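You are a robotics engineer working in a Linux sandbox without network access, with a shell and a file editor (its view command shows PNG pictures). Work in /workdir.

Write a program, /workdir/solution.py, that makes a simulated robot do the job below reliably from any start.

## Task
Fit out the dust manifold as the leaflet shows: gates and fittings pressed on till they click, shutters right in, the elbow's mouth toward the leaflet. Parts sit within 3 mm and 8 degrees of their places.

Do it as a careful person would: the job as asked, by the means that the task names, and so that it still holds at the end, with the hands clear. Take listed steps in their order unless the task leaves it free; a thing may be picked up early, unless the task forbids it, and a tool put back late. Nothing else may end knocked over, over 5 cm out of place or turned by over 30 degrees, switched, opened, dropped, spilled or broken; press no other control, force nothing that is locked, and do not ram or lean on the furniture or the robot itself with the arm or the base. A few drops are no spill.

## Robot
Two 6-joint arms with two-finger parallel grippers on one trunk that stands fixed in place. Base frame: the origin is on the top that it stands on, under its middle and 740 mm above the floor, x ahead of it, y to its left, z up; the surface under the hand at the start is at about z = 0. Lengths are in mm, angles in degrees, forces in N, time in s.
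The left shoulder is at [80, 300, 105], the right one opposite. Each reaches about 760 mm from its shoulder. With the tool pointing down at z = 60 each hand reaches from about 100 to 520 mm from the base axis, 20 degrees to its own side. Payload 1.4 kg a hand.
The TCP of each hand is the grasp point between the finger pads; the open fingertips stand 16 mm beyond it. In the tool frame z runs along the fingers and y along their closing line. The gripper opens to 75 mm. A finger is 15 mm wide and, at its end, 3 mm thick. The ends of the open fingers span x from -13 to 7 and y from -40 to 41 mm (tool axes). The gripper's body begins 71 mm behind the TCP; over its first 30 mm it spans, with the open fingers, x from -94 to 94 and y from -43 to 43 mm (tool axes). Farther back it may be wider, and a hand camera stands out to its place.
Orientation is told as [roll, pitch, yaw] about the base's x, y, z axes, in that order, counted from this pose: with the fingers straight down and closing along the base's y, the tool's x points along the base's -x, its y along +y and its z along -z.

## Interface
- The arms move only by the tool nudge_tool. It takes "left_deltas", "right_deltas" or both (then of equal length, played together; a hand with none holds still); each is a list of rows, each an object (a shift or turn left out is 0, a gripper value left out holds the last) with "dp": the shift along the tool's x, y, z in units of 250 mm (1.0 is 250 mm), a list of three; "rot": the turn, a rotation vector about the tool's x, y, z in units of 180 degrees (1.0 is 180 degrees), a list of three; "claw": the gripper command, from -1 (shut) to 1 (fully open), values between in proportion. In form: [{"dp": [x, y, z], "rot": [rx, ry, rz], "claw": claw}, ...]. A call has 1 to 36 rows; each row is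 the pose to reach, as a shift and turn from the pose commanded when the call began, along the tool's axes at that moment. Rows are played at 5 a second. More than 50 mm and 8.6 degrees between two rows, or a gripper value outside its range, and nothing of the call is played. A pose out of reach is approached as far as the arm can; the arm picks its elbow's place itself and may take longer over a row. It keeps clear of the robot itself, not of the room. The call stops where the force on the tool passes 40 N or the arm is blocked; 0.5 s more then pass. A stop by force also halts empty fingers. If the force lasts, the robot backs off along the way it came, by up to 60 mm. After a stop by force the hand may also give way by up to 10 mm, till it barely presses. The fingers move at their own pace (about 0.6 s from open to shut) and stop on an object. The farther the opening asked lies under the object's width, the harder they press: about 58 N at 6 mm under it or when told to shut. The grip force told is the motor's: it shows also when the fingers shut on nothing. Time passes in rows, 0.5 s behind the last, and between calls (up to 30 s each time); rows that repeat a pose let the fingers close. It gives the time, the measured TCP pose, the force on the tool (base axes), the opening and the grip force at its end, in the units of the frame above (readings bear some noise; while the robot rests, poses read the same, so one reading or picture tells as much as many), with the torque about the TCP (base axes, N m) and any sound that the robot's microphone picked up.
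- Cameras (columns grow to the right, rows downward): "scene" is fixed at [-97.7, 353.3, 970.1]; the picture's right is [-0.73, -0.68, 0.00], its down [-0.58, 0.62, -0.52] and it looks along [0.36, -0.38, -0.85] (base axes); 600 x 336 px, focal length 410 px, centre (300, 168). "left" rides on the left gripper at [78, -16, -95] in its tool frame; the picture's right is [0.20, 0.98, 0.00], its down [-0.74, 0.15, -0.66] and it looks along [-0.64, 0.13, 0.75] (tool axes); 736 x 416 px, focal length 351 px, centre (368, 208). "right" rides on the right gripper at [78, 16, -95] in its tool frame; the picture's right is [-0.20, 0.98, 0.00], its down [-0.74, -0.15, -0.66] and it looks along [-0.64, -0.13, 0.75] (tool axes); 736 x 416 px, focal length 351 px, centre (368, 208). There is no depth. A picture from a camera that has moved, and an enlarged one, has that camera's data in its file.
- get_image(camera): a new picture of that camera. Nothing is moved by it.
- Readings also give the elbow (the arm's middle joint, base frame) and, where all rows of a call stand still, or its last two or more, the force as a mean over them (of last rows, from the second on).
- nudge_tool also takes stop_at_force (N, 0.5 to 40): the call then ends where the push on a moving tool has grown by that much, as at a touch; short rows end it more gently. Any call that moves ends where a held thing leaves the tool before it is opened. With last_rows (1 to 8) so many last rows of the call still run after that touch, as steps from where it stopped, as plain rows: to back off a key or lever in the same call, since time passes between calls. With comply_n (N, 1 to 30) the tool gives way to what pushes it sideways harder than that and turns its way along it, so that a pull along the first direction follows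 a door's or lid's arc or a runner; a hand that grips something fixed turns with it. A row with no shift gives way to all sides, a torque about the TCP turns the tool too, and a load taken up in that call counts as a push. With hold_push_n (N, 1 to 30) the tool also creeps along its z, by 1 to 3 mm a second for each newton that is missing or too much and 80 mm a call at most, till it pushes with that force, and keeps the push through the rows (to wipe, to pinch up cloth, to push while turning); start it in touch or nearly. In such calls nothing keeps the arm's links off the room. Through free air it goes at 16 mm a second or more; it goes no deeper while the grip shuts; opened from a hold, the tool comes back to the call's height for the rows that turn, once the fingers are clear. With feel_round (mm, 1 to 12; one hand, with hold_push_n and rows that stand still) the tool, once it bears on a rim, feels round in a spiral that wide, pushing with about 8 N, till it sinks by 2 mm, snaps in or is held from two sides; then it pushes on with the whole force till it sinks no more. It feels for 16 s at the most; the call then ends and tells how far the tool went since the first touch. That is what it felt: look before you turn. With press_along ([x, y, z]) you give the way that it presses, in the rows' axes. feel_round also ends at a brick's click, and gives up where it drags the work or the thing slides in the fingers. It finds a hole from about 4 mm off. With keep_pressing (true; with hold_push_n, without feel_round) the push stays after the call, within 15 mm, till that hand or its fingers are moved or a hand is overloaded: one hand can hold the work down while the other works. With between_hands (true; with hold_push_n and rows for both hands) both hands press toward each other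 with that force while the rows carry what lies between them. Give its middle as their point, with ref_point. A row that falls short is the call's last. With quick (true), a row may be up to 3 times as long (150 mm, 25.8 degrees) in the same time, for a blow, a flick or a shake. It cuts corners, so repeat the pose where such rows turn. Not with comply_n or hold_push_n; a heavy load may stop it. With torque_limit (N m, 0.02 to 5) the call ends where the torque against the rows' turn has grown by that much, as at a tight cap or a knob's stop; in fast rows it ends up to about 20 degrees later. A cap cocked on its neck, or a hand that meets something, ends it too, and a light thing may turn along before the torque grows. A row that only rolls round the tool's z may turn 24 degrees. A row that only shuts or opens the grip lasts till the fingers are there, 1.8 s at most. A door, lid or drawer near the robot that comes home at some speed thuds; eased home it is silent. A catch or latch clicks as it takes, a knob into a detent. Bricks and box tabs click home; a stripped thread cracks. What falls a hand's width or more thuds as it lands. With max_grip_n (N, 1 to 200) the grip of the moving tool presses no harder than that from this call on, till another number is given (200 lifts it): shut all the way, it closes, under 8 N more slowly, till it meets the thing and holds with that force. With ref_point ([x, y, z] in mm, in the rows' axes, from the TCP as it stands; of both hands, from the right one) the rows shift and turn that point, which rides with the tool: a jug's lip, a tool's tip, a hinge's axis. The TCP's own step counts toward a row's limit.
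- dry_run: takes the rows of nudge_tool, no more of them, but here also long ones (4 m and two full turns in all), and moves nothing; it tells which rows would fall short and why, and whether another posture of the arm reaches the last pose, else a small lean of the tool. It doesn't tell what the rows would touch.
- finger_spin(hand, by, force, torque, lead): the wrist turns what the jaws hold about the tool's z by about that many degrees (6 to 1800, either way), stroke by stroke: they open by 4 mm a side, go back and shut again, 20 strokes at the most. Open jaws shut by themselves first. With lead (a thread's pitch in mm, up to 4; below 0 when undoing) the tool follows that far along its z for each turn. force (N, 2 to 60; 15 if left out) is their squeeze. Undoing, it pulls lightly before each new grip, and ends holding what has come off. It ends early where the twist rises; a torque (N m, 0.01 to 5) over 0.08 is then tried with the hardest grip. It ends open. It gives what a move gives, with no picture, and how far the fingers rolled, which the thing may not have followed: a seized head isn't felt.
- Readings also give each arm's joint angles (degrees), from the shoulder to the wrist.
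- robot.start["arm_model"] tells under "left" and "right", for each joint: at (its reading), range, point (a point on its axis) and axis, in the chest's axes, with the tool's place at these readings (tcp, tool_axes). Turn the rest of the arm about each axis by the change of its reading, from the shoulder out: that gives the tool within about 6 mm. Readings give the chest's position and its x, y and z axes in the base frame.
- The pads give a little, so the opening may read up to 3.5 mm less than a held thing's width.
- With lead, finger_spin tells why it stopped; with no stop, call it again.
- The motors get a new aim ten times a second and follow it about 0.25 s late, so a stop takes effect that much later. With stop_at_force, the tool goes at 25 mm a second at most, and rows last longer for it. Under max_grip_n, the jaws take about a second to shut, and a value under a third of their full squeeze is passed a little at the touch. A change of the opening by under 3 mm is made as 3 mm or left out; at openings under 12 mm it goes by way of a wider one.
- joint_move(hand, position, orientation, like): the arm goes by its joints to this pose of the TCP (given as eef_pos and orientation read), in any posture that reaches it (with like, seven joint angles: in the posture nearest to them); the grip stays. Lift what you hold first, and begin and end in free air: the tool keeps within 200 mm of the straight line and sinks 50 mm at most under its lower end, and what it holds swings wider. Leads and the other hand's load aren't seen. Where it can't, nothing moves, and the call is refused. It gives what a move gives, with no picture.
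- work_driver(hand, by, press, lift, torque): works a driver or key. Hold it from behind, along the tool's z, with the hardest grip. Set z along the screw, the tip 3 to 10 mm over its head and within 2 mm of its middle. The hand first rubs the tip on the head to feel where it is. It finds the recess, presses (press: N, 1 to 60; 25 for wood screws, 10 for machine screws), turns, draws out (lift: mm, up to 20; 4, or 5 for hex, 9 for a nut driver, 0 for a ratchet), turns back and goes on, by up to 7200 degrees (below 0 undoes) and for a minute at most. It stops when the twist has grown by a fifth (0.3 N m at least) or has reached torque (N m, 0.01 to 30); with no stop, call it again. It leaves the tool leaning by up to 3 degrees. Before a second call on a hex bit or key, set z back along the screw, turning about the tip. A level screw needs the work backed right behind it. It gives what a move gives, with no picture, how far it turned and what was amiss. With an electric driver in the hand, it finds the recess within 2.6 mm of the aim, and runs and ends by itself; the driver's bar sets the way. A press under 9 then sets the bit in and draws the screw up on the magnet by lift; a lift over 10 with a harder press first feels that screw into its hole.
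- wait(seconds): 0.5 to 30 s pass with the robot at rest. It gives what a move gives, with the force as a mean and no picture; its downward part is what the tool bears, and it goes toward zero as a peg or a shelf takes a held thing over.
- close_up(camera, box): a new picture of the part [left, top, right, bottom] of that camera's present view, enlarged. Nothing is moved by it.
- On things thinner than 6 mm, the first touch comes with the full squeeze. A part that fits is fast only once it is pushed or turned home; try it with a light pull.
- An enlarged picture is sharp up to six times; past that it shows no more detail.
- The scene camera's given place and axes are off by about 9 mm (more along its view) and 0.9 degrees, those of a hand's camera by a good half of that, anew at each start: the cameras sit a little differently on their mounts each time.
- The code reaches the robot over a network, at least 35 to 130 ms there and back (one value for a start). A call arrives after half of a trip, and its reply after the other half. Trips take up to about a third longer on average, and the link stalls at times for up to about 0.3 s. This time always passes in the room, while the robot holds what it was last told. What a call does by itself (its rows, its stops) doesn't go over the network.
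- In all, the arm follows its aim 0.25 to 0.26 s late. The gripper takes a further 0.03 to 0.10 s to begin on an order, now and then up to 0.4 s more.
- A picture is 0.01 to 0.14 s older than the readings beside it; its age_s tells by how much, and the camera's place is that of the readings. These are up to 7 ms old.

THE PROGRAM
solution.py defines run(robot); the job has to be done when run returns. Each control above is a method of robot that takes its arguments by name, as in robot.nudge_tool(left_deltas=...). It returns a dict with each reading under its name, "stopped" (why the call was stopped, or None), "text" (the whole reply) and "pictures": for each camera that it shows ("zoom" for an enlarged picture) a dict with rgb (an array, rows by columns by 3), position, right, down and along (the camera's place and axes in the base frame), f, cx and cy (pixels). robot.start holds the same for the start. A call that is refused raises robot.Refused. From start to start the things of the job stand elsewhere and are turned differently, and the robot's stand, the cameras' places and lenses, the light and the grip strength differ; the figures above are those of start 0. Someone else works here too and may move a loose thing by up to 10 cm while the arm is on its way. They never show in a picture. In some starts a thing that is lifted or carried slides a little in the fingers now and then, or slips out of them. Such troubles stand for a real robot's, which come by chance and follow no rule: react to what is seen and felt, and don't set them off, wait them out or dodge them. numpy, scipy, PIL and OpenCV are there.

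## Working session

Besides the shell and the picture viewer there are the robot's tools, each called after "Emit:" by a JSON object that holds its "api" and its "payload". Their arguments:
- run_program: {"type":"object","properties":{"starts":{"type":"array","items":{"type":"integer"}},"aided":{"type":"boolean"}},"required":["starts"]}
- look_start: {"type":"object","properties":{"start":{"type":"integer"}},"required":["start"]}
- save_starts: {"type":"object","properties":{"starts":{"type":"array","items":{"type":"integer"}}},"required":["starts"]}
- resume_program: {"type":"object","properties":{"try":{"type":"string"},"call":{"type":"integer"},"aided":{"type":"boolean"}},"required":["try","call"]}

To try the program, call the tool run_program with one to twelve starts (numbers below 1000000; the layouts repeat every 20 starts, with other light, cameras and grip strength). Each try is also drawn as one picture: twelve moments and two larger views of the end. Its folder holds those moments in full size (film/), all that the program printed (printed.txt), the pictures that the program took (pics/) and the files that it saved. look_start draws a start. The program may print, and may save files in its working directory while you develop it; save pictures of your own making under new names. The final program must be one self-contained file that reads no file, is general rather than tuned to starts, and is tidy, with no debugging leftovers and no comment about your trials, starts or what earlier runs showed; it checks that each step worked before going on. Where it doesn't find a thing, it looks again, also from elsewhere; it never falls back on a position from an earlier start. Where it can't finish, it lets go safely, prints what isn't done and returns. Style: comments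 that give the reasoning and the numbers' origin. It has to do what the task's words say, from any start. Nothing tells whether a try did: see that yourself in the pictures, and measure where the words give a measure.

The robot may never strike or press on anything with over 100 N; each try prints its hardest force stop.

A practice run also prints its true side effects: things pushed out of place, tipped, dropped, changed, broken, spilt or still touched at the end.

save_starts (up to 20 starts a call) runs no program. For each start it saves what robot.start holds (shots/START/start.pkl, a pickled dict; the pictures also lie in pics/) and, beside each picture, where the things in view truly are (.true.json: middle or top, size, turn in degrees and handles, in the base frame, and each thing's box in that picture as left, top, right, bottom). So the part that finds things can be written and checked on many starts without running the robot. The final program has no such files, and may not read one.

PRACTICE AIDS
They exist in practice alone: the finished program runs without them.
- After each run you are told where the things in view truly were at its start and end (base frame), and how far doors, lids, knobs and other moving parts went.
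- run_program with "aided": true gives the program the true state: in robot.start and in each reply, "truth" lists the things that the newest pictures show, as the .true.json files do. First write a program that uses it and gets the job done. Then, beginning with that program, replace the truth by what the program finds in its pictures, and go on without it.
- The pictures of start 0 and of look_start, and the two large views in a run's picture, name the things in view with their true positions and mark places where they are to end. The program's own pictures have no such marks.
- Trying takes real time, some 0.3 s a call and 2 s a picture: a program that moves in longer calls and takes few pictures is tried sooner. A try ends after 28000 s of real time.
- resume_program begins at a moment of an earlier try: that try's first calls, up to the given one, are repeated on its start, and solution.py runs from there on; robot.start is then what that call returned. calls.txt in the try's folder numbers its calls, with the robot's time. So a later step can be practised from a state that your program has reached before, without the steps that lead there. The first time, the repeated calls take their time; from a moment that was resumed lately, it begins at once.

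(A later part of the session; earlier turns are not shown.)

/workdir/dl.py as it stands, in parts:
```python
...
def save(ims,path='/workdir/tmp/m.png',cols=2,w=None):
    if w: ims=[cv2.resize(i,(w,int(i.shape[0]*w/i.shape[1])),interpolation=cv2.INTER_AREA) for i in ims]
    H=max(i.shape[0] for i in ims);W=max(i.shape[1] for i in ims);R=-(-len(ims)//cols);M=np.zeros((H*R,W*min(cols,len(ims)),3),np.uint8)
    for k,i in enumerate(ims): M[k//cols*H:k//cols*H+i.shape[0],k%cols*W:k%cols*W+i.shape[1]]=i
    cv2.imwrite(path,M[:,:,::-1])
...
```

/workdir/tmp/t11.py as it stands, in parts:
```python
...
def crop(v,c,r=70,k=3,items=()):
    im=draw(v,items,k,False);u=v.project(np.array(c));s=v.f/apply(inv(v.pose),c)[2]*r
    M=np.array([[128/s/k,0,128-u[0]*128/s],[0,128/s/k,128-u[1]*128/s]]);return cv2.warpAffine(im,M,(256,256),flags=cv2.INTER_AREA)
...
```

Emit:
{"api": "run_program", "payload": {"starts": [36,76,15,13,66,48,49,51,52,54,60,61], "aided": true}}

```text
start 36: the program ran to its end; ended at 1868 s after 898 calls; force stops 0; side effects: none; picture: runs/033_start36/film.png
truly, at the start (base frame, mm): gate shutter middle [254.0, -187.0, 10.0], turned -96.0 degrees; gate shutter middle [146.0, 18.0, 10.0], turned 95.0 degrees; gate shutter middle [267.0, -640.0, 10.0], turned 154.0 degrees; red blast gate middle [378.0, -280.0, 25.0], turned 168.0 degrees; black elbow middle [511.0, 126.0, 23.0], turned -64.0 degrees; yellow blast gate middle [388.0, -116.0, 25.0], turned 101.0 degrees; grey reducer middle [635.0, -623.0, 21.0], turned -70.0 degrees; green blast gate middle [270.0, -490.0, 25.0], turned -69.0 degrees; ribbed hose cuff middle [132.0, 141.0, 27.0], turned 61.0 degrees; blue blast gate middle [227.0, -106.0, 25.0], turned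 -69.0 degrees; blanking cap middle [55.0, -459.0, 12.0], turned 32.0 degrees; model slat middle [346.0, 409.0, 5.0], turned 0.0 degrees; model slat middle [354.0, 456.0, 5.0], turned 0.0 degrees; model slat middle [342.0, 503.0, 5.0], turned 0.0 degrees; leaflet middle [656.0, -259.0, 133.0], turned -87.0 degrees; forked post middle [180.0, 461.0, 10.0], turned 0.0 degrees
truly, at the end (base frame, mm): gate shutter middle [458.0, -295.0, 88.0], turned -91.0 degrees; gate shutter middle [458.0, -205.0, 88.0], turned -90.0 degrees; gate shutter middle [458.0, -385.0, 88.0], turned -90.0 degrees; gate shutter middle [458.0, -115.0, 88.0], turned -91.0 degrees; red blast gate middle [470.0, -115.0, 82.0], turned -90.0 degrees; black elbow middle [480.0, -115.0, 126.0], turned -91.0 degrees; yellow blast gate middle [470.0, -205.0, 82.0], turned -90.0 degrees; grey reducer middle [470.0, -205.0, 120.0], turned -59.0 degrees; green blast gate middle [470.0, -295.0, 82.0], turned -90.0 degrees; ribbed hose cuff middle [470.0, -295.0, 116.0], turned -23.0 degrees; blue blast gate middle [470.0, -385.0, 82.0], turned -90.0 degrees; blanking cap middle [470.0, -385.0, 101.0], turned -55.0 degrees; model slat middle [346.0, 409.0, 5.0], turned 0.0 degrees; model slat middle [354.0, 456.0, 5.0], turned 0.0 degrees; model slat middle [342.0, 503.0, 5.0], turned 0.0 degrees; forked post middle [180.0, 461.0, 10.0], turned 0.0 degrees
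Setback: the right arm was stopped: stopped in row 3 (right hand): the held thing left the tool; the commanded pose is now the measured one.
Setback: the right arm was stopped: stopped in row 7 (right hand): the held thing left the tool; the commanded pose is now the measured one.
Setback: the right arm was stopped: stopped in row 9 (right hand): the held thing left the tool; the commanded pose is now the measured one.
Setback: the right arm was stopped: stopped in row 5 (right hand): the held thing left the tool; the commanded pose is now the measured one.
Setback: the grey reducer is not where it was.
The manifold is fitted out.
898 1867.5 1776 255

start 76: the program ran to its end; ended at 5618 s after 2513 calls; force stops 0; side effects: none; picture: runs/033_start76/film.png
truly, at the start (base frame, mm): gate shutter middle [254.0, -187.0, 10.0], turned -96.0 degrees; gate shutter middle [250.0, -340.0, 10.0], turned -80.0 degrees; gate shutter middle [146.0, 18.0, 10.0], turned 95.0 degrees; gate shutter middle [267.0, -640.0, 10.0], turned 154.0 degrees; red blast gate middle [378.0, -280.0, 25.0], turned 168.0 degrees; black elbow middle [511.0, 126.0, 23.0], turned -64.0 degrees; yellow blast gate middle [388.0, -116.0, 25.0], turned 101.0 degrees; grey reducer middle [635.0, -623.0, 21.0], turned -70.0 degrees; green blast gate middle [270.0, -490.0, 25.0], turned -69.0 degrees; ribbed hose cuff middle [132.0, 141.0, 27.0], turned 61.0 degrees; blanking cap middle [55.0, -459.0, 12.0], turned 32.0 degrees; model slat middle [346.0, 409.0, 5.0], turned 0.0 degrees; model slat middle [354.0, 456.0, 5.0], turned 0.0 degrees; model slat middle [342.0, 503.0, 5.0], turned 0.0 degrees; leaflet middle [656.0, -259.0, 133.0], turned -87.0 degrees; forked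 post middle [180.0, 461.0, 10.0], turned 0.0 degrees
truly, at the end (base frame, mm): gate shutter middle [458.0, -205.0, 88.0], turned -90.0 degrees; gate shutter middle [458.0, -385.0, 88.0], turned -90.0 degrees; gate shutter middle [458.0, -115.0, 88.0], turned -90.0 degrees; red blast gate middle [470.0, -115.0, 82.0], turned -90.0 degrees; black elbow middle [480.0, -115.0, 126.0], turned -89.0 degrees; yellow blast gate middle [470.0, -205.0, 82.0], turned -90.0 degrees; grey reducer middle [761.0, -642.0, 20.0], turned -95.0 degrees; green blast gate middle [470.0, -295.0, 82.0], turned -90.0 degrees; ribbed hose cuff middle [470.0, -295.0, 116.0], turned -27.0 degrees; blue blast gate middle [470.0, -385.0, 82.0], turned -90.0 degrees; blanking cap middle [470.0, -385.0, 101.0], turned 64.0 degrees; model slat middle [346.0, 409.0, 5.0], turned 0.0 degrees; model slat middle [354.0, 456.0, 5.0], turned 0.0 degrees; model slat middle [342.0, 503.0, 5.0], turned 0.0 degrees; forked post middle [180.0, 461.0, 10.0], turned 0.0 degrees; pointed infill middle [380.0, -746.0, 10.0], turned 0.0 degrees
Setback: the right arm was stopped: stopped in row 10 (right hand): the held thing left the tool; the commanded pose is now the measured one.
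Setback: the right arm was stopped: stopped in row 5 (right hand): the held thing left the tool; the commanded pose is now the measured one.
  [565] heard: pop
The orange cuff has come off.
Setback: the right arm was stopped: stopped in row 5 (right hand): the held thing left the tool; the commanded pose is now the measured one.
Setback: no way is found to take the grey reducer.
Setback: no way is found to take the grey reducer.
Setback: no way is found to take the grey reducer.
Setback: no way is found to take the grey reducer.
Setback: no way is found to take the grey reducer.
Setback: no way is found to take the grey reducer.
Setback: no way is found to take the grey reducer.
Setback: no way is found to take the grey reducer.
Setback: no way is found to take the grey reducer.
Setback: no way is found to take the grey reducer.
Setback: no way is found to take the grey reducer.
Setback: no way is found to take the grey reducer.
Setback: no way is found to take the grey reducer.
Setback: no way is found to take the grey reducer.
Setback: no way is found to take the grey reducer.
Setback: no way is found to take the grey reducer.
Setback: no way is found to take the grey reducer.
Setback: no way is found to take the grey reducer.
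Setback: no way is found to take the grey reducer.
Setback: no way is found to take the grey reducer.
Setback: no way is found to take the grey reducer.
Setback: no way is found to take the grey reducer.
Setback: no way is found to take the grey reducer.
Setback: no way is found to take the grey reducer.
Setback: no way is found to take the grey reducer.
Setback: no way is found to take the grey reducer.
Setback: no way is found to take the grey reducer.
Setback: no way is found to take the grey reducer.
Giving up: there were too many setbacks.
Not done: 1 grey reducer not fitted; the shutter at the red port was not seen to be right in; the shutter at the yellow port was not seen to be right in; the shutter at the green port was not seen to be right in; the shutter at the blue port was not seen to be right in.
2513 5618.4 3578 422

start 15: the program ran to its end; ended at 1482 s after 728 calls; force stops 0; side effects: none; picture: runs/033_start15/film.png
truly, at the start (base frame, mm): gate shutter middle [250.0, 147.0, 10.0], turned -124.0 degrees; gate shutter middle [313.0, -18.0, 10.0], turned -78.0 degrees; gate shutter middle [312.0, 476.0, 10.0], turned -118.0 degrees; gate shutter middle [239.0, -214.0, 10.0], turned -46.0 degrees; black elbow middle [497.0, 391.0, 23.0], turned 146.0 degrees; yellow blast gate middle [383.0, 84.0, 25.0], turned -65.0 degrees; grey reducer middle [504.0, -295.0, 21.0], turned 141.0 degrees; green blast gate middle [379.0, -242.0, 25.0], turned -137.0 degrees; ribbed hose cuff middle [248.0, 235.0, 27.0], turned 120.0 degrees; blue blast gate middle [339.0, 294.0, 25.0], turned -78.0 degrees; blanking cap middle [196.0, -10.0, 12.0], turned -73.0 degrees; pointed infill middle [380.0, -446.0, 10.0], turned 0.0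 degrees; pointed infill middle [500.0, -446.0, 10.0], turned 0.0 degrees; under bar middle [438.0, -496.0, 10.0], turned 0.0 degrees; under bar middle [438.0, -540.0, 10.0], turned 0.0 degrees; halved infill middle [265.0, -530.0, 10.0], turned -90.0 degrees
truly, at the end (base frame, mm): gate shutter middle [458.0, 95.0, 88.0], turned -90.0 degrees; gate shutter middle [458.0, -85.0, 88.0], turned -90.0 degrees; gate shutter middle [458.0, 185.0, 88.0], turned -91.0 degrees; gate shutter middle [458.0, 5.0, 88.0], turned -90.0 degrees; red blast gate middle [470.0, 185.0, 82.0], turned -90.0 degrees; black elbow middle [480.0, 185.0, 126.0], turned -90.0 degrees; yellow blast gate middle [470.0, 95.0, 82.0], turned -90.0 degrees; grey reducer middle [470.0, 95.0, 120.0], turned -135.0 degrees; green blast gate middle [470.0, 5.0, 82.0], turned -90.0 degrees; ribbed hose cuff middle [470.0, 5.0, 116.0], turned 43.0 degrees; blue blast gate middle [470.0, -85.0, 82.0], turned -90.0 degrees; blanking cap middle [470.0, -85.0, 101.0], turned -162.0 degrees; pointed infill middle [380.0, -446.0, 10.0], turned 0.0 degrees; halved infill middle [265.0, -530.0, 10.0], turned -90.0 degrees; under bar middle [438.0, -496.0, 10.0], turned 0.0 degrees; under bar middle [438.0, -540.0, 10.0], turned 0.0 degrees
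Setback: the red gate is not where it was.
Setback: the left arm was stopped: stopped in row 5 (left hand): the held thing left the tool; the commanded pose is now the measured one.
The manifold is fitted out.
728 1482.4 1501 189

start 13: the program ran to its end; ended at 1820 s after 858 calls; force stops 0; side effects: none; picture: runs/033_start13/film.png
truly, at the start (base frame, mm): gate shutter middle [323.0, -64.0, 10.0], turned -123.0 degrees; gate shutter middle [280.0, -142.0, 10.0], turned -90.0 degrees; gate shutter middle [226.0, 195.0, 10.0], turned -60.0 degrees; gate shutter middle [237.0, -390.0, 10.0], turned -55.0 degrees; red blast gate middle [268.0, -216.0, 25.0], turned -82.0 degrees; black elbow middle [560.0, 176.0, 23.0], turned 165.0 degrees; yellow blast gate middle [343.0, 40.0, 25.0], turned -92.0 degrees; green blast gate middle [376.0, -329.0, 25.0], turned 62.0 degrees; ribbed hose cuff middle [436.0, 257.0, 27.0], turned -164.0 degrees; blue blast gate middle [323.0, 125.0, 25.0], turned -76.0 degrees; blanking cap middle [578.0, -455.0, 12.0], turned -109.0 degrees; leaflet middle [658.0, -154.0, 133.0], turned -92.0 degrees; model slat middle [346.0, 559.0, 5.0], turned 0.0 degrees; model slat middle [354.0, 606.0, 5.0], turned 0.0 degrees; pointed infill middle [500.0, -596.0, 10.0], turned 0.0 degrees; under bar middle [438.0, -646.0, 10.0], turned 0.0 degrees
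truly, at the end (base frame, mm): gate shutter middle [458.0, -235.0, 88.0], turned -90.0 degrees; gate shutter middle [458.0, 35.0, 88.0], turned -90.0 degrees; gate shutter middle [458.0, -145.0, 88.0], turned -90.0 degrees; gate shutter middle [458.0, -55.0, 88.0], turned -90.0 degrees; red blast gate middle [470.0, 35.0, 82.0], turned -90.0 degrees; black elbow middle [480.0, 35.0, 126.0], turned -90.0 degrees; yellow blast gate middle [470.0, -55.0, 82.0], turned -90.0 degrees; grey reducer middle [470.0, -55.0, 120.0], turned -110.0 degrees; green blast gate middle [470.0, -145.0, 82.0], turned -90.0 degrees; ribbed hose cuff middle [470.0, -145.0, 116.0], turned 104.0 degrees; blue blast gate middle [470.0, -235.0, 82.0], turned -90.0 degrees; blanking cap middle [470.0, -235.0, 101.0], turned -79.0 degrees; model slat middle [346.0, 559.0, 5.0], turned 0.0 degrees; pointed infill middle [380.0, -596.0, 10.0], turned 0.0 degrees; model slat middle [354.0, 606.0, 5.0], turned 0.0 degrees; pointed infill middle [500.0, -596.0, 10.0], turned 0.0 degrees
Setback: the right arm was stopped: stopped in row 5 (right hand): the held thing left the tool; the commanded pose is now the measured one.
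Setback: the steel shutter does not go into its seat.
  [599] heard: thud
Setback: the right arm was stopped: stopped in row 7 (right hand): the held thing left the tool; the commanded pose is now the measured one.
Setback: the right arm was stopped: stopped in row 5 (right hand): the held thing left the tool; the commanded pose is now the measured one.
The manifold is fitted out.
858 1820.2 1742 249

start 66: the program ran to its end; ended at 1334 s after 645 calls; force stops 0; side effects: none; picture: runs/033_start66/film.png
truly, at the start (base frame, mm): gate shutter middle [327.0, 78.0, 10.0], turned -96.0 degrees; gate shutter middle [213.0, -21.0, 10.0], turned 178.0 degrees; gate shutter middle [311.0, 442.0, 10.0], turned 25.0 degrees; gate shutter middle [274.0, -219.0, 10.0], turned -152.0 degrees; red blast gate middle [325.0, -18.0, 25.0], turned 153.0 degrees; black elbow middle [585.0, 467.0, 23.0], turned -129.0 degrees; yellow blast gate middle [337.0, 238.0, 25.0], turned -101.0 degrees; grey reducer middle [499.0, -384.0, 21.0], turned -177.0 degrees; green blast gate middle [439.0, -208.0, 25.0], turned -63.0 degrees; ribbed hose cuff middle [188.0, 198.0, 27.0], turned -54.0 degrees; blue blast gate middle [449.0, 322.0, 25.0], turned -42.0 degrees; blanking cap middle [550.0, -250.0, 12.0], turned -4.0 degrees; pointed infill middle [380.0, -446.0, 10.0], turned 0.0 degrees; pointed infill middle [500.0, -446.0, 10.0], turned 0.0 degrees; under bar middle [438.0, -496.0, 10.0], turned 0.0 degrees; under bar middle [438.0, -540.0, 10.0], turned 0.0 degrees
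truly, at the end (base frame, mm): gate shutter middle [458.0, 95.0, 88.0], turned -90.0 degrees; gate shutter middle [458.0, 185.0, 88.0], turned -90.0 degrees; gate shutter middle [458.0, -85.0, 88.0], turned -90.0 degrees; gate shutter middle [458.0, 5.0, 88.0], turned -90.0 degrees; red blast gate middle [470.0, 185.0, 82.0], turned -90.0 degrees; black elbow middle [480.0, 185.0, 126.0], turned -89.0 degrees; yellow blast gate middle [470.0, 95.0, 82.0], turned -90.0 degrees; grey reducer middle [470.0, 95.0, 120.0], turned -82.0 degrees; green blast gate middle [470.0, 5.0, 82.0], turned -90.0 degrees; ribbed hose cuff middle [470.0, 5.0, 116.0], turned -102.0 degrees; blue blast gate middle [470.0, -85.0, 82.0], turned -90.0 degrees; blanking cap middle [470.0, -85.0, 101.0], turned 26.0 degrees; pointed infill middle [380.0, -446.0, 10.0], turned 0.0 degrees; under bar middle [438.0, -496.0, 10.0], turned 0.0 degrees; under bar middle [438.0, -540.0, 10.0], turned 0.0 degrees; pointed infill middle [500.0, -446.0, 10.0], turned 0.0 degrees
Setback: the left arm was stopped: stopped in row 5 (left hand): the held thing left the tool; the commanded pose is now the measured one.
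Setback: the right arm was stopped: stopped in row 5 (right hand): the held thing left the tool; the commanded pose is now the measured one.
The manifold is fitted out.
645 1334.4 1341 182

start 48: the program ran to its end; ended at 1758 s after 806 calls; force stops 0; side effects: none; picture: runs/033_start48/film.png
truly, at the start (base frame, mm): gate shutter middle [205.0, -62.0, 10.0], turned -81.0 degrees; gate shutter middle [165.0, -158.0, 10.0], turned 80.0 degrees; gate shutter middle [126.0, 201.0, 10.0], turned -179.0 degrees; gate shutter middle [320.0, -381.0, 10.0], turned -133.0 degrees; red blast gate middle [312.0, -258.0, 25.0], turned -160.0 degrees; black elbow middle [436.0, 211.0, 23.0], turned -109.0 degrees; yellow blast gate middle [232.0, 25.0, 25.0], turned -107.0 degrees; grey reducer middle [166.0, -269.0, 21.0], turned 39.0 degrees; green blast gate middle [446.0, -387.0, 25.0], turned -62.0 degrees; ribbed hose cuff middle [330.0, 283.0, 27.0], turned 65.0 degrees; blue blast gate middle [336.0, 98.0, 25.0], turned 45.0 degrees; blanking cap middle [245.0, -488.0, 12.0], turned -50.0 degrees; leaflet middle [612.0, -118.0, 133.0], turned -88.0 degrees; model slat middle [296.0, 559.0, 5.0], turned 0.0 degrees; pointed infill middle [450.0, -596.0, 10.0], turned 0.0 degrees; pointed infill middle [330.0, -596.0, 10.0], turned 0.0 degrees
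truly, at the end (base frame, mm): gate shutter middle [408.0, 35.0, 88.0], turned -90.0 degrees; gate shutter middle [408.0, -55.0, 88.0], turned -90.0 degrees; gate shutter middle [408.0, -235.0, 88.0], turned -90.0 degrees; gate shutter middle [409.0, -146.0, 88.0], turned -90.0 degrees; red blast gate middle [420.0, 35.0, 82.0], turned -90.0 degrees; black elbow middle [430.0, 35.0, 126.0], turned -89.0 degrees; yellow blast gate middle [420.0, -55.0, 82.0], turned -90.0 degrees; grey reducer middle [420.0, -55.0, 120.0], turned 80.0 degrees; green blast gate middle [421.0, -146.0, 82.0], turned -90.0 degrees; ribbed hose cuff middle [421.0, -146.0, 116.0], turned 157.0 degrees; blue blast gate middle [420.0, -235.0, 82.0], turned -90.0 degrees; blanking cap middle [420.0, -235.0, 101.0], turned -65.0 degrees; model slat middle [296.0, 559.0, 5.0], turned 0.0 degrees; pointed infill middle [330.0, -596.0, 10.0], turned 0.0 degrees; pointed infill middle [450.0, -596.0, 10.0], turned 0.0 degrees; under bar middle [388.0, -646.0, 10.0], turned 0.0 degrees
  [353] heard: pop
The green gate has come off.
The manifold is fitted out.
806 1757.8 1678 222

start 49: the program ran to its end; ended at 1682 s after 793 calls; force stops 0; side effects: none; picture: runs/033_start49/film.png
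truly, at the start (base frame, mm): gate shutter middle [256.0, -73.0, 10.0], turned -89.0 degrees; gate shutter middle [252.0, -138.0, 10.0], turned -88.0 degrees; gate shutter middle [291.0, 239.0, 10.0], turned 154.0 degrees; gate shutter middle [349.0, -445.0, 10.0], turned -121.0 degrees; red blast gate middle [386.0, -185.0, 25.0], turned 126.0 degrees; black elbow middle [524.0, 261.0, 23.0], turned 78.0 degrees; yellow blast gate middle [267.0, 22.0, 25.0], turned 17.0 degrees; green blast gate middle [435.0, -357.0, 25.0], turned -90.0 degrees; ribbed hose cuff middle [380.0, 260.0, 27.0], turned -32.0 degrees; blue blast gate middle [330.0, 123.0, 25.0], turned -54.0 degrees; blanking cap middle [326.0, -310.0, 12.0], turned -72.0 degrees; model slat middle [346.0, 559.0, 5.0], turned 0.0 degrees; pointed infill middle [380.0, -596.0, 10.0], turned 0.0 degrees; model slat middle [354.0, 606.0, 5.0], turned 0.0 degrees; pointed infill middle [500.0, -596.0, 10.0], turned 0.0 degrees; leaflet middle [648.0, -53.0, 133.0], turned -86.0 degrees
truly, at the end (base frame, mm): gate shutter middle [458.0, -235.0, 88.0], turned -90.0 degrees; gate shutter middle [458.0, -55.0, 88.0], turned -90.0 degrees; gate shutter middle [458.0, -145.0, 88.0], turned -90.0 degrees; black elbow middle [480.0, 35.0, 126.0], turned -90.0 degrees; yellow blast gate middle [470.0, -55.0, 82.0], turned -90.0 degrees; grey reducer middle [470.0, -55.0, 120.0], turned 72.0 degrees; green blast gate middle [470.0, -145.0, 82.0], turned -90.0 degrees; ribbed hose cuff middle [470.0, -145.0, 116.0], turned -110.0 degrees; blue blast gate middle [470.0, -235.0, 82.0], turned -90.0 degrees; blanking cap middle [470.0, -235.0, 101.0], turned -131.0 degrees; model slat middle [346.0, 559.0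, 5.0], turned 0.0 degrees; pointed infill middle [380.0, -596.0, 10.0], turned 0.0 degrees; model slat middle [354.0, 606.0, 5.0], turned 0.0 degrees; model slat middle [342.0, 653.0, 5.0], turned 0.0 degrees; pointed infill middle [500.0, -596.0, 10.0], turned 0.0 degrees; under bar middle [438.0, -646.0, 10.0], turned 0.0 degrees
The manifold is fitted out.
793 1681.9 1633 214

start 51: the program ran to its end; ended at 2262 s after 1102 calls; force stops 0; side effects: none; picture: runs/033_start51/film.png
truly, at the start (base frame, mm): gate shutter middle [277.0, 72.0, 10.0], turned -89.0 degrees; gate shutter middle [319.0, 3.0, 10.0], turned -89.0 degrees; gate shutter middle [280.0, 399.0, 10.0], turned -132.0 degrees; gate shutter middle [224.0, -312.0, 10.0], turned -151.0 degrees; black elbow middle [464.0, 477.0, 23.0], turned 43.0 degrees; yellow blast gate middle [297.0, 198.0, 25.0], turned -85.0 degrees; grey reducer middle [425.0, -357.0, 21.0], turned 46.0 degrees; green blast gate middle [527.0, -227.0, 25.0], turned -3.0 degrees; ribbed hose cuff middle [317.0, 285.0, 27.0], turned 138.0 degrees; blue blast gate middle [474.0, 313.0, 25.0], turned -123.0 degrees; blanking cap middle [271.0, -131.0, 12.0], turned -12.0 degrees; pointed infill middle [380.0, -446.0, 10.0], turned 0.0 degrees; pointed infill middle [500.0, -446.0, 10.0], turned 0.0 degrees; under bar middle [438.0, -496.0, 10.0], turned 0.0 degrees; under bar middle [438.0, -540.0, 10.0], turned 0.0 degrees; leaflet middle [651.0, 143.0, 133.0], turned -91.0 degrees
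truly, at the end (base frame, mm): gate shutter middle [458.0, -85.0, 88.0], turned -90.0 degrees; gate shutter middle [458.0, 185.0, 88.0], turned -90.0 degrees; gate shutter middle [458.0, 95.0, 88.0], turned -90.0 degrees; gate shutter middle [458.0, 5.0, 88.0], turned -90.0 degrees; red blast gate middle [470.0, 185.0, 82.0], turned -90.0 degrees; black elbow middle [480.0, 185.0, 126.0], turned -89.0 degrees; yellow blast gate middle [470.0, 95.0, 82.0], turned -90.0 degrees; grey reducer middle [470.0, 95.0, 120.0], turned 132.0 degrees; green blast gate middle [470.0, 5.0, 82.0], turned -90.0 degrees; ribbed hose cuff middle [470.0, 5.0, 116.0], turned 171.0 degrees; blue blast gate middle [470.0, -85.0, 82.0], turned -90.0 degrees; blanking cap middle [470.0, -85.0, 101.0], turned -82.0 degrees; halved infill middle [265.0, -530.0, 10.0], turned -90.0 degrees; pointed infill middle [380.0, -446.0, 10.0], turned 0.0 degrees; under bar middle [438.0, -496.0, 10.0], turned 0.0 degrees; under bar middle [438.0, -540.0, 10.0], turned 0.0 degrees
Setback: the left arm was stopped: stopped in row 5 (left hand): the held thing left the tool; the commanded pose is now the measured one.
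Setback: the left arm was stopped: stopped in row 5 (left hand): the held thing left the tool; the commanded pose is now the measured one.
Setback: the steel shutter does not go into its seat.
Setback: the steel shutter does not go into its seat.
Setback: the left arm was stopped: stopped in row 5 (left hand): the held thing left the tool; the commanded pose is now the measured one.
Setback: the grey reducer is not where it was.
Setback: the left arm was stopped: stopped in row 8 (left hand): the held thing left the tool; the commanded pose is now the measured one.
The manifold is fitted out.
1102 2262.4 1994 263

start 52: the program ran to its end; ended at 1590 s after 747 calls; force stops 0; side effects: none; picture: runs/033_start52/film.png
truly, at the start (base frame, mm): gate shutter middle [161.0, -152.0, 10.0], turned -108.0 degrees; gate shutter middle [300.0, -170.0, 10.0], turned -93.0 degrees; gate shutter middle [280.0, 281.0, 10.0], turned 23.0 degrees; red blast gate middle [335.0, -292.0, 25.0], turned 82.0 degrees; black elbow middle [564.0, 111.0, 23.0], turned 9.0 degrees; yellow blast gate middle [337.0, -43.0, 25.0], turned -167.0 degrees; grey reducer middle [295.0, -424.0, 21.0], turned 122.0 degrees; green blast gate middle [437.0, -410.0, 25.0], turned -87.0 degrees; ribbed hose cuff middle [155.0, 62.0, 27.0], turned -36.0 degrees; blue blast gate middle [375.0, 97.0, 25.0], turned -90.0 degrees; blanking cap middle [560.0, -495.0, 12.0], turned -167.0 degrees; model slat middle [346.0, 509.0, 5.0], turned 0.0 degrees; leaflet middle [641.0, -218.0, 133.0], turned -91.0 degrees; model slat middle [354.0, 556.0, 5.0], turned 0.0 degrees; model slat middle [342.0, 603.0, 5.0], turned 0.0 degrees; pointed infill middle [380.0, -646.0,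 10.0], turned 0.0 degrees
truly, at the end (base frame, mm): gate shutter middle [458.0, -285.0, 88.0], turned -90.0 degrees; gate shutter middle [458.0, -195.0, 88.0], turned -90.0 degrees; gate shutter middle [457.0, -105.0, 88.0], turned -90.0 degrees; red blast gate middle [470.0, -15.0, 82.0], turned -90.0 degrees; black elbow middle [480.0, -15.0, 126.0], turned -90.0 degrees; yellow blast gate middle [470.0, -105.0, 82.0], turned -90.0 degrees; grey reducer middle [470.0, -105.0, 120.0], turned 172.0 degrees; green blast gate middle [470.0, -195.0, 82.0], turned -90.0 degrees; ribbed hose cuff middle [470.0, -195.0, 116.0], turned -124.0 degrees; blue blast gate middle [470.0, -285.0, 82.0], turned -90.0 degrees; blanking cap middle [470.0, -285.0, 101.0], turned -165.0 degrees; model slat middle [346.0, 509.0, 5.0], turned 0.0 degrees; pointed infill middle [380.0, -646.0, 10.0], turned 0.0 degrees; pointed infill middle [500.0, -646.0, 10.0], turned 0.0 degrees; under bar middle [438.0, -696.0, 10.0], turned 0.0 degrees; halved infill middle [265.0, -730.0, 10.0], turned -90.0 degrees
The manifold is fitted out.
747 1590.3 1587 219

start 54: the program ran to its end; ended at 1520 s after 726 calls; force stops 0; side effects: none; picture: runs/033_start54/film.png
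truly, at the start (base frame, mm): gate shutter middle [310.0, -59.0, 10.0], turned -58.0 degrees; gate shutter middle [267.0, -145.0, 10.0], turned -80.0 degrees; gate shutter middle [197.0, 227.0, 10.0], turned 14.0 degrees; gate shutter middle [198.0, -424.0, 10.0], turned -72.0 degrees; red blast gate middle [292.0, -234.0, 25.0], turned -117.0 degrees; black elbow middle [488.0, 309.0, 23.0], turned 65.0 degrees; grey reducer middle [303.0, -416.0, 21.0], turned -87.0 degrees; green blast gate middle [405.0, -394.0, 25.0], turned -107.0 degrees; ribbed hose cuff middle [477.0, 202.0, 27.0], turned -160.0 degrees; blue blast gate middle [355.0, 146.0, 25.0], turned -39.0 degrees; blanking cap middle [580.0, -397.0, 12.0], turned -120.0 degrees; model slat middle [346.0, 559.0, 5.0], turned 0.0 degrees; pointed infill middle [380.0, -596.0, 10.0], turned 0.0 degrees; leaflet middle [669.0, -100.0, 133.0], turned -90.0 degrees; model slat middle [354.0, 606.0, 5.0], turned 0.0 degrees; pointed infill middle [500.0, -596.0, 10.0], turned 0.0 degrees
truly, at the end (base frame, mm): gate shutter middle [458.0, -235.0, 88.0], turned -90.0 degrees; gate shutter middle [458.0, 35.0, 88.0], turned -90.0 degrees; gate shutter middle [458.0, -145.0, 88.0], turned -90.0 degrees; gate shutter middle [458.0, -55.0, 88.0], turned -90.0 degrees; red blast gate middle [470.0, 35.0, 82.0], turned -90.0 degrees; black elbow middle [480.0, 35.0, 126.0], turned -90.0 degrees; yellow blast gate middle [470.0, -55.0, 82.0], turned -90.0 degrees; green blast gate middle [470.0, -145.0, 82.0], turned -90.0 degrees; ribbed hose cuff middle [470.0, -145.0, 116.0], turned -102.0 degrees; blue blast gate middle [470.0, -235.0, 82.0], turned -90.0 degrees; blanking cap middle [470.0, -235.0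, 101.0], turned -117.0 degrees; pointed infill middle [380.0, -596.0, 10.0], turned 0.0 degrees; halved infill middle [265.0, -680.0, 10.0], turned -90.0 degrees; under bar middle [438.0, -646.0, 10.0], turned 0.0 degrees; pointed infill middle [500.0, -596.0, 10.0], turned 0.0 degrees; under bar middle [438.0, -690.0, 10.0], turned 0.0 degrees
Setback: the right arm was stopped: stopped in row 3 (right hand): the held thing left the tool; the commanded pose is now the measured one.
Setback: no way is found to take the steel shutter.
Setback: the right arm was stopped: stopped in row 7 (right hand): the held thing left the tool; the commanded pose is now the measured one.
The manifold is fitted out.
726 1519.9 1492 189

start 60: the program ran to its end; ended at 1450 s after 675 calls; force stops 0; side effects: none; picture: runs/033_start60/film.png
truly, at the start (base frame, mm): gate shutter middle [188.0, -39.0, 10.0], turned -106.0 degrees; gate shutter middle [143.0, -113.0, 10.0], turned -89.0 degrees; gate shutter middle [287.0, 322.0, 10.0], turned -50.0 degrees; gate shutter middle [263.0, -348.0, 10.0], turned -163.0 degrees; red blast gate middle [300.0, -145.0, 25.0], turned 83.0 degrees; black elbow middle [436.0, 252.0, 23.0], turned -33.0 degrees; yellow blast gate middle [287.0, 23.0, 25.0], turned 131.0 degrees; grey reducer middle [487.0, -432.0, 21.0], turned 97.0 degrees; green blast gate middle [181.0, -231.0, 25.0], turned -157.0 degrees; blue blast gate middle [293.0, 116.0, 25.0], turned -78.0 degrees; blanking cap middle [420.0, -344.0, 12.0], turned -159.0 degrees; leaflet middle [611.0, -88.0, 133.0], turned -90.0 degrees; model slat middle [296.0, 559.0, 5.0], turned 0.0 degrees; pointed infill middle [450.0, -596.0, 10.0], turned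 0.0 degrees; model slat middle [304.0, 606.0, 5.0], turned 0.0 degrees; under bar middle [388.0, -646.0, 10.0], turned 0.0 degrees
truly, at the end (base frame, mm): gate shutter middle [408.0, -55.0, 88.0], turned -90.0 degrees; gate shutter middle [408.0, -235.0, 88.0], turned -90.0 degrees; gate shutter middle [408.0, 35.0, 88.0], turned -90.0 degrees; gate shutter middle [408.0, -145.0, 88.0], turned -90.0 degrees; red blast gate middle [420.0, 35.0, 82.0], turned -90.0 degrees; black elbow middle [430.0, 35.0, 126.0], turned -90.0 degrees; yellow blast gate middle [420.0, -55.0, 82.0], turned -90.0 degrees; grey reducer middle [420.0, -55.0, 120.0], turned -163.0 degrees; green blast gate middle [420.0, -145.0, 82.0], turned -90.0 degrees; ribbed hose cuff middle [420.0, -145.0, 116.0], turned -130.0 degrees; blue blast gate middle [420.0, -235.0, 82.0], turned -90.0 degrees; blanking cap middle [420.0, -235.0, 101.0], turned 126.0 degrees; model slat middle [296.0, 559.0, 5.0], turned 0.0 degrees; pointed infill middle [330.0, -596.0, 10.0], turned 0.0 degrees; model slat middle [304.0, 606.0, 5.0], turned 0.0 degrees; model slat middle [292.0, 653.0, 5.0], turned 0.0 degrees
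The manifold is fitted out.
675 1450.1 1459 199

start 61: the program ran to its end; ended at 1603 s after 779 calls; force stops 0; side effects: none; picture: runs/033_start61/film.png
truly, at the start (base frame, mm): gate shutter middle [271.0, 31.0, 10.0], turned -110.0 degrees; gate shutter middle [265.0, -89.0, 10.0], turned -77.0 degrees; gate shutter middle [244.0, 349.0, 10.0], turned 33.0 degrees; gate shutter middle [323.0, -339.0, 10.0], turned -58.0 degrees; red blast gate middle [345.0, -177.0, 25.0], turned -157.0 degrees; black elbow middle [522.0, 278.0, 23.0], turned 101.0 degrees; yellow blast gate middle [366.0, -13.0, 25.0], turned -94.0 degrees; grey reducer middle [484.0, -423.0, 21.0], turned 38.0 degrees; green blast gate middle [245.0, -192.0, 25.0], turned 126.0 degrees; ribbed hose cuff middle [231.0, 238.0, 27.0], turned -167.0 degrees; blue blast gate middle [357.0, 170.0, 25.0], turned 168.0 degrees; blanking cap middle [267.0, -489.0, 12.0], turned -75.0 degrees; pointed infill middle [380.0, -546.0, 10.0], turned 0.0 degrees; pointed infill middle [500.0, -546.0, 10.0], turned 0.0 degrees; under bar middle [438.0, -596.0, 10.0], turned 0.0 degrees; leaflet middle [656.0, -70.0, 133.0], turned -89.0 degrees
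truly, at the end (base frame, mm): gate shutter middle [458.0, -185.0, 88.0], turned -90.0 degrees; gate shutter middle [458.0, -95.0, 88.0], turned -90.0 degrees; gate shutter middle [458.0, -5.0, 88.0], turned -90.0 degrees; red blast gate middle [470.0, 85.0, 82.0], turned -90.0 degrees; black elbow middle [480.0, 85.0, 126.0], turned -88.0 degrees; yellow blast gate middle [470.0, -5.0, 82.0], turned -90.0 degrees; grey reducer middle [470.0, -5.0, 120.0], turned -85.0 degrees; green blast gate middle [470.0, -95.0, 82.0], turned -90.0 degrees; ribbed hose cuff middle [470.0, -95.0, 116.0], turned 149.0 degrees; blue blast gate middle [470.0, -185.0, 82.0], turned -90.0 degrees; blanking cap middle [470.0, -185.0, 101.0], turned -60.0 degrees; pointed infill middle [380.0, -546.0, 10.0], turned 0.0 degrees; model slat middle [346.0, 609.0, 5.0], turned 0.0 degrees; halved infill middle [265.0, -630.0, 10.0], turned -90.0 degrees; under bar middle [438.0, -596.0, 10.0], turned 0.0 degrees; pointed infill middle [500.0, -546.0, 10.0], turned 0.0 degrees
Setback: the blue gate is not where it was.
Setback: the left arm was stopped: stopped in row 14 (left hand): the held thing left the tool; the commanded pose is now the measured one.
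Setback: the left arm was stopped: stopped in row 9 (left hand): the held thing left the tool; the commanded pose is now the measured one.
Setback: the left arm was stopped: stopped in row 5 (left hand): the held thing left the tool; the commanded pose is now the measured one.
Setback: the grey reducer is not where it was.
The manifold is fitted out.
779 1602.9 1593 216
```

```bash
cd /workdir && grep -E "^==|SETBACK|raked" runs/033_start76/debug.txt | grep -n -i -E "reducer|SETBACK" | head -14 | cut -c1-190; cat tmp/t91.py; python3 - <<'E'
from PIL import Image
import glob
ims=[]
for s in (49,52,54):
    im=Image.open(f'/workdir/runs/033_start{s}/film.png'); ims.append(im.crop((0,620,640,980)))
W=Image.new('RGB',(1280,720))
for i,im in enumerate(ims): W.paste(im,((i%2)*640,(i//2)*360))
W.save('/workdir/tmp/m.png')
E
ls runs/033_start54 runs/033_start54/film
```

```text
7:[257] SETBACK the right arm was stopped: stopped in row 10 (right hand): the held thing left the tool; the commanded pose is now the measured one
10:[313] SETBACK the right arm was stopped: stopped in row 5 (right hand): the held thing left the tool; the commanded pose is now the measured one
24:== grey reducer right lean 142 width 53 to None [ 287.3   183.63   28.61  180.     76.   -129.05] from [ 677.41 -563.63   25.74 -179.89   76.97  112.67]
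25:[747] SETBACK the right arm was stopped: stopped in row 5 (right hand): the held thing left the tool; the commanded pose is now the measured one
26:[820] SETBACK no way is found to take the grey reducer
27:[897] SETBACK no way is found to take the grey reducer
28:[951] SETBACK no way is found to take the grey reducer
29:[1004] SETBACK no way is found to take the grey reducer
30:[1067] SETBACK no way is found to take the grey reducer
31:[1112] SETBACK no way is found to take the grey reducer
32:[1175] SETBACK no way is found to take the grey reducer
33:[1236] SETBACK no way is found to take the grey reducer
34:[1298] SETBACK no way is found to take the grey reducer
35:[1352] SETBACK no way is found to take the grey reducer
exec(open('/workdir/dl.py').read())
import collections
for run in sys.argv[1:]:
    last=None
    for n,name,kw,r in load(run,False):
        for t in r.get('truth',[]):
            if 'elbow' in t['name']:
                k=(tuple(np.round(np.array(t['centre'])/3)),)
                if k!=last and t['centre'][2]<45: print(run,n,{a:b for a,b in t.items() if a not in('name','box')})
                last=k
runs/033_start54:
calls.txt
debug.txt
film
film.png
log.pkl
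pics
printed.txt
solution.py

runs/033_start54/film:
00_0s.png
01_48s.png
02_111s.png
03_165s.png
04_237s.png
05_372s.png
06_514s.png
07_789s.png
08_924s.png
09_1080s.png
10_1329s.png
11_1520s.png
```

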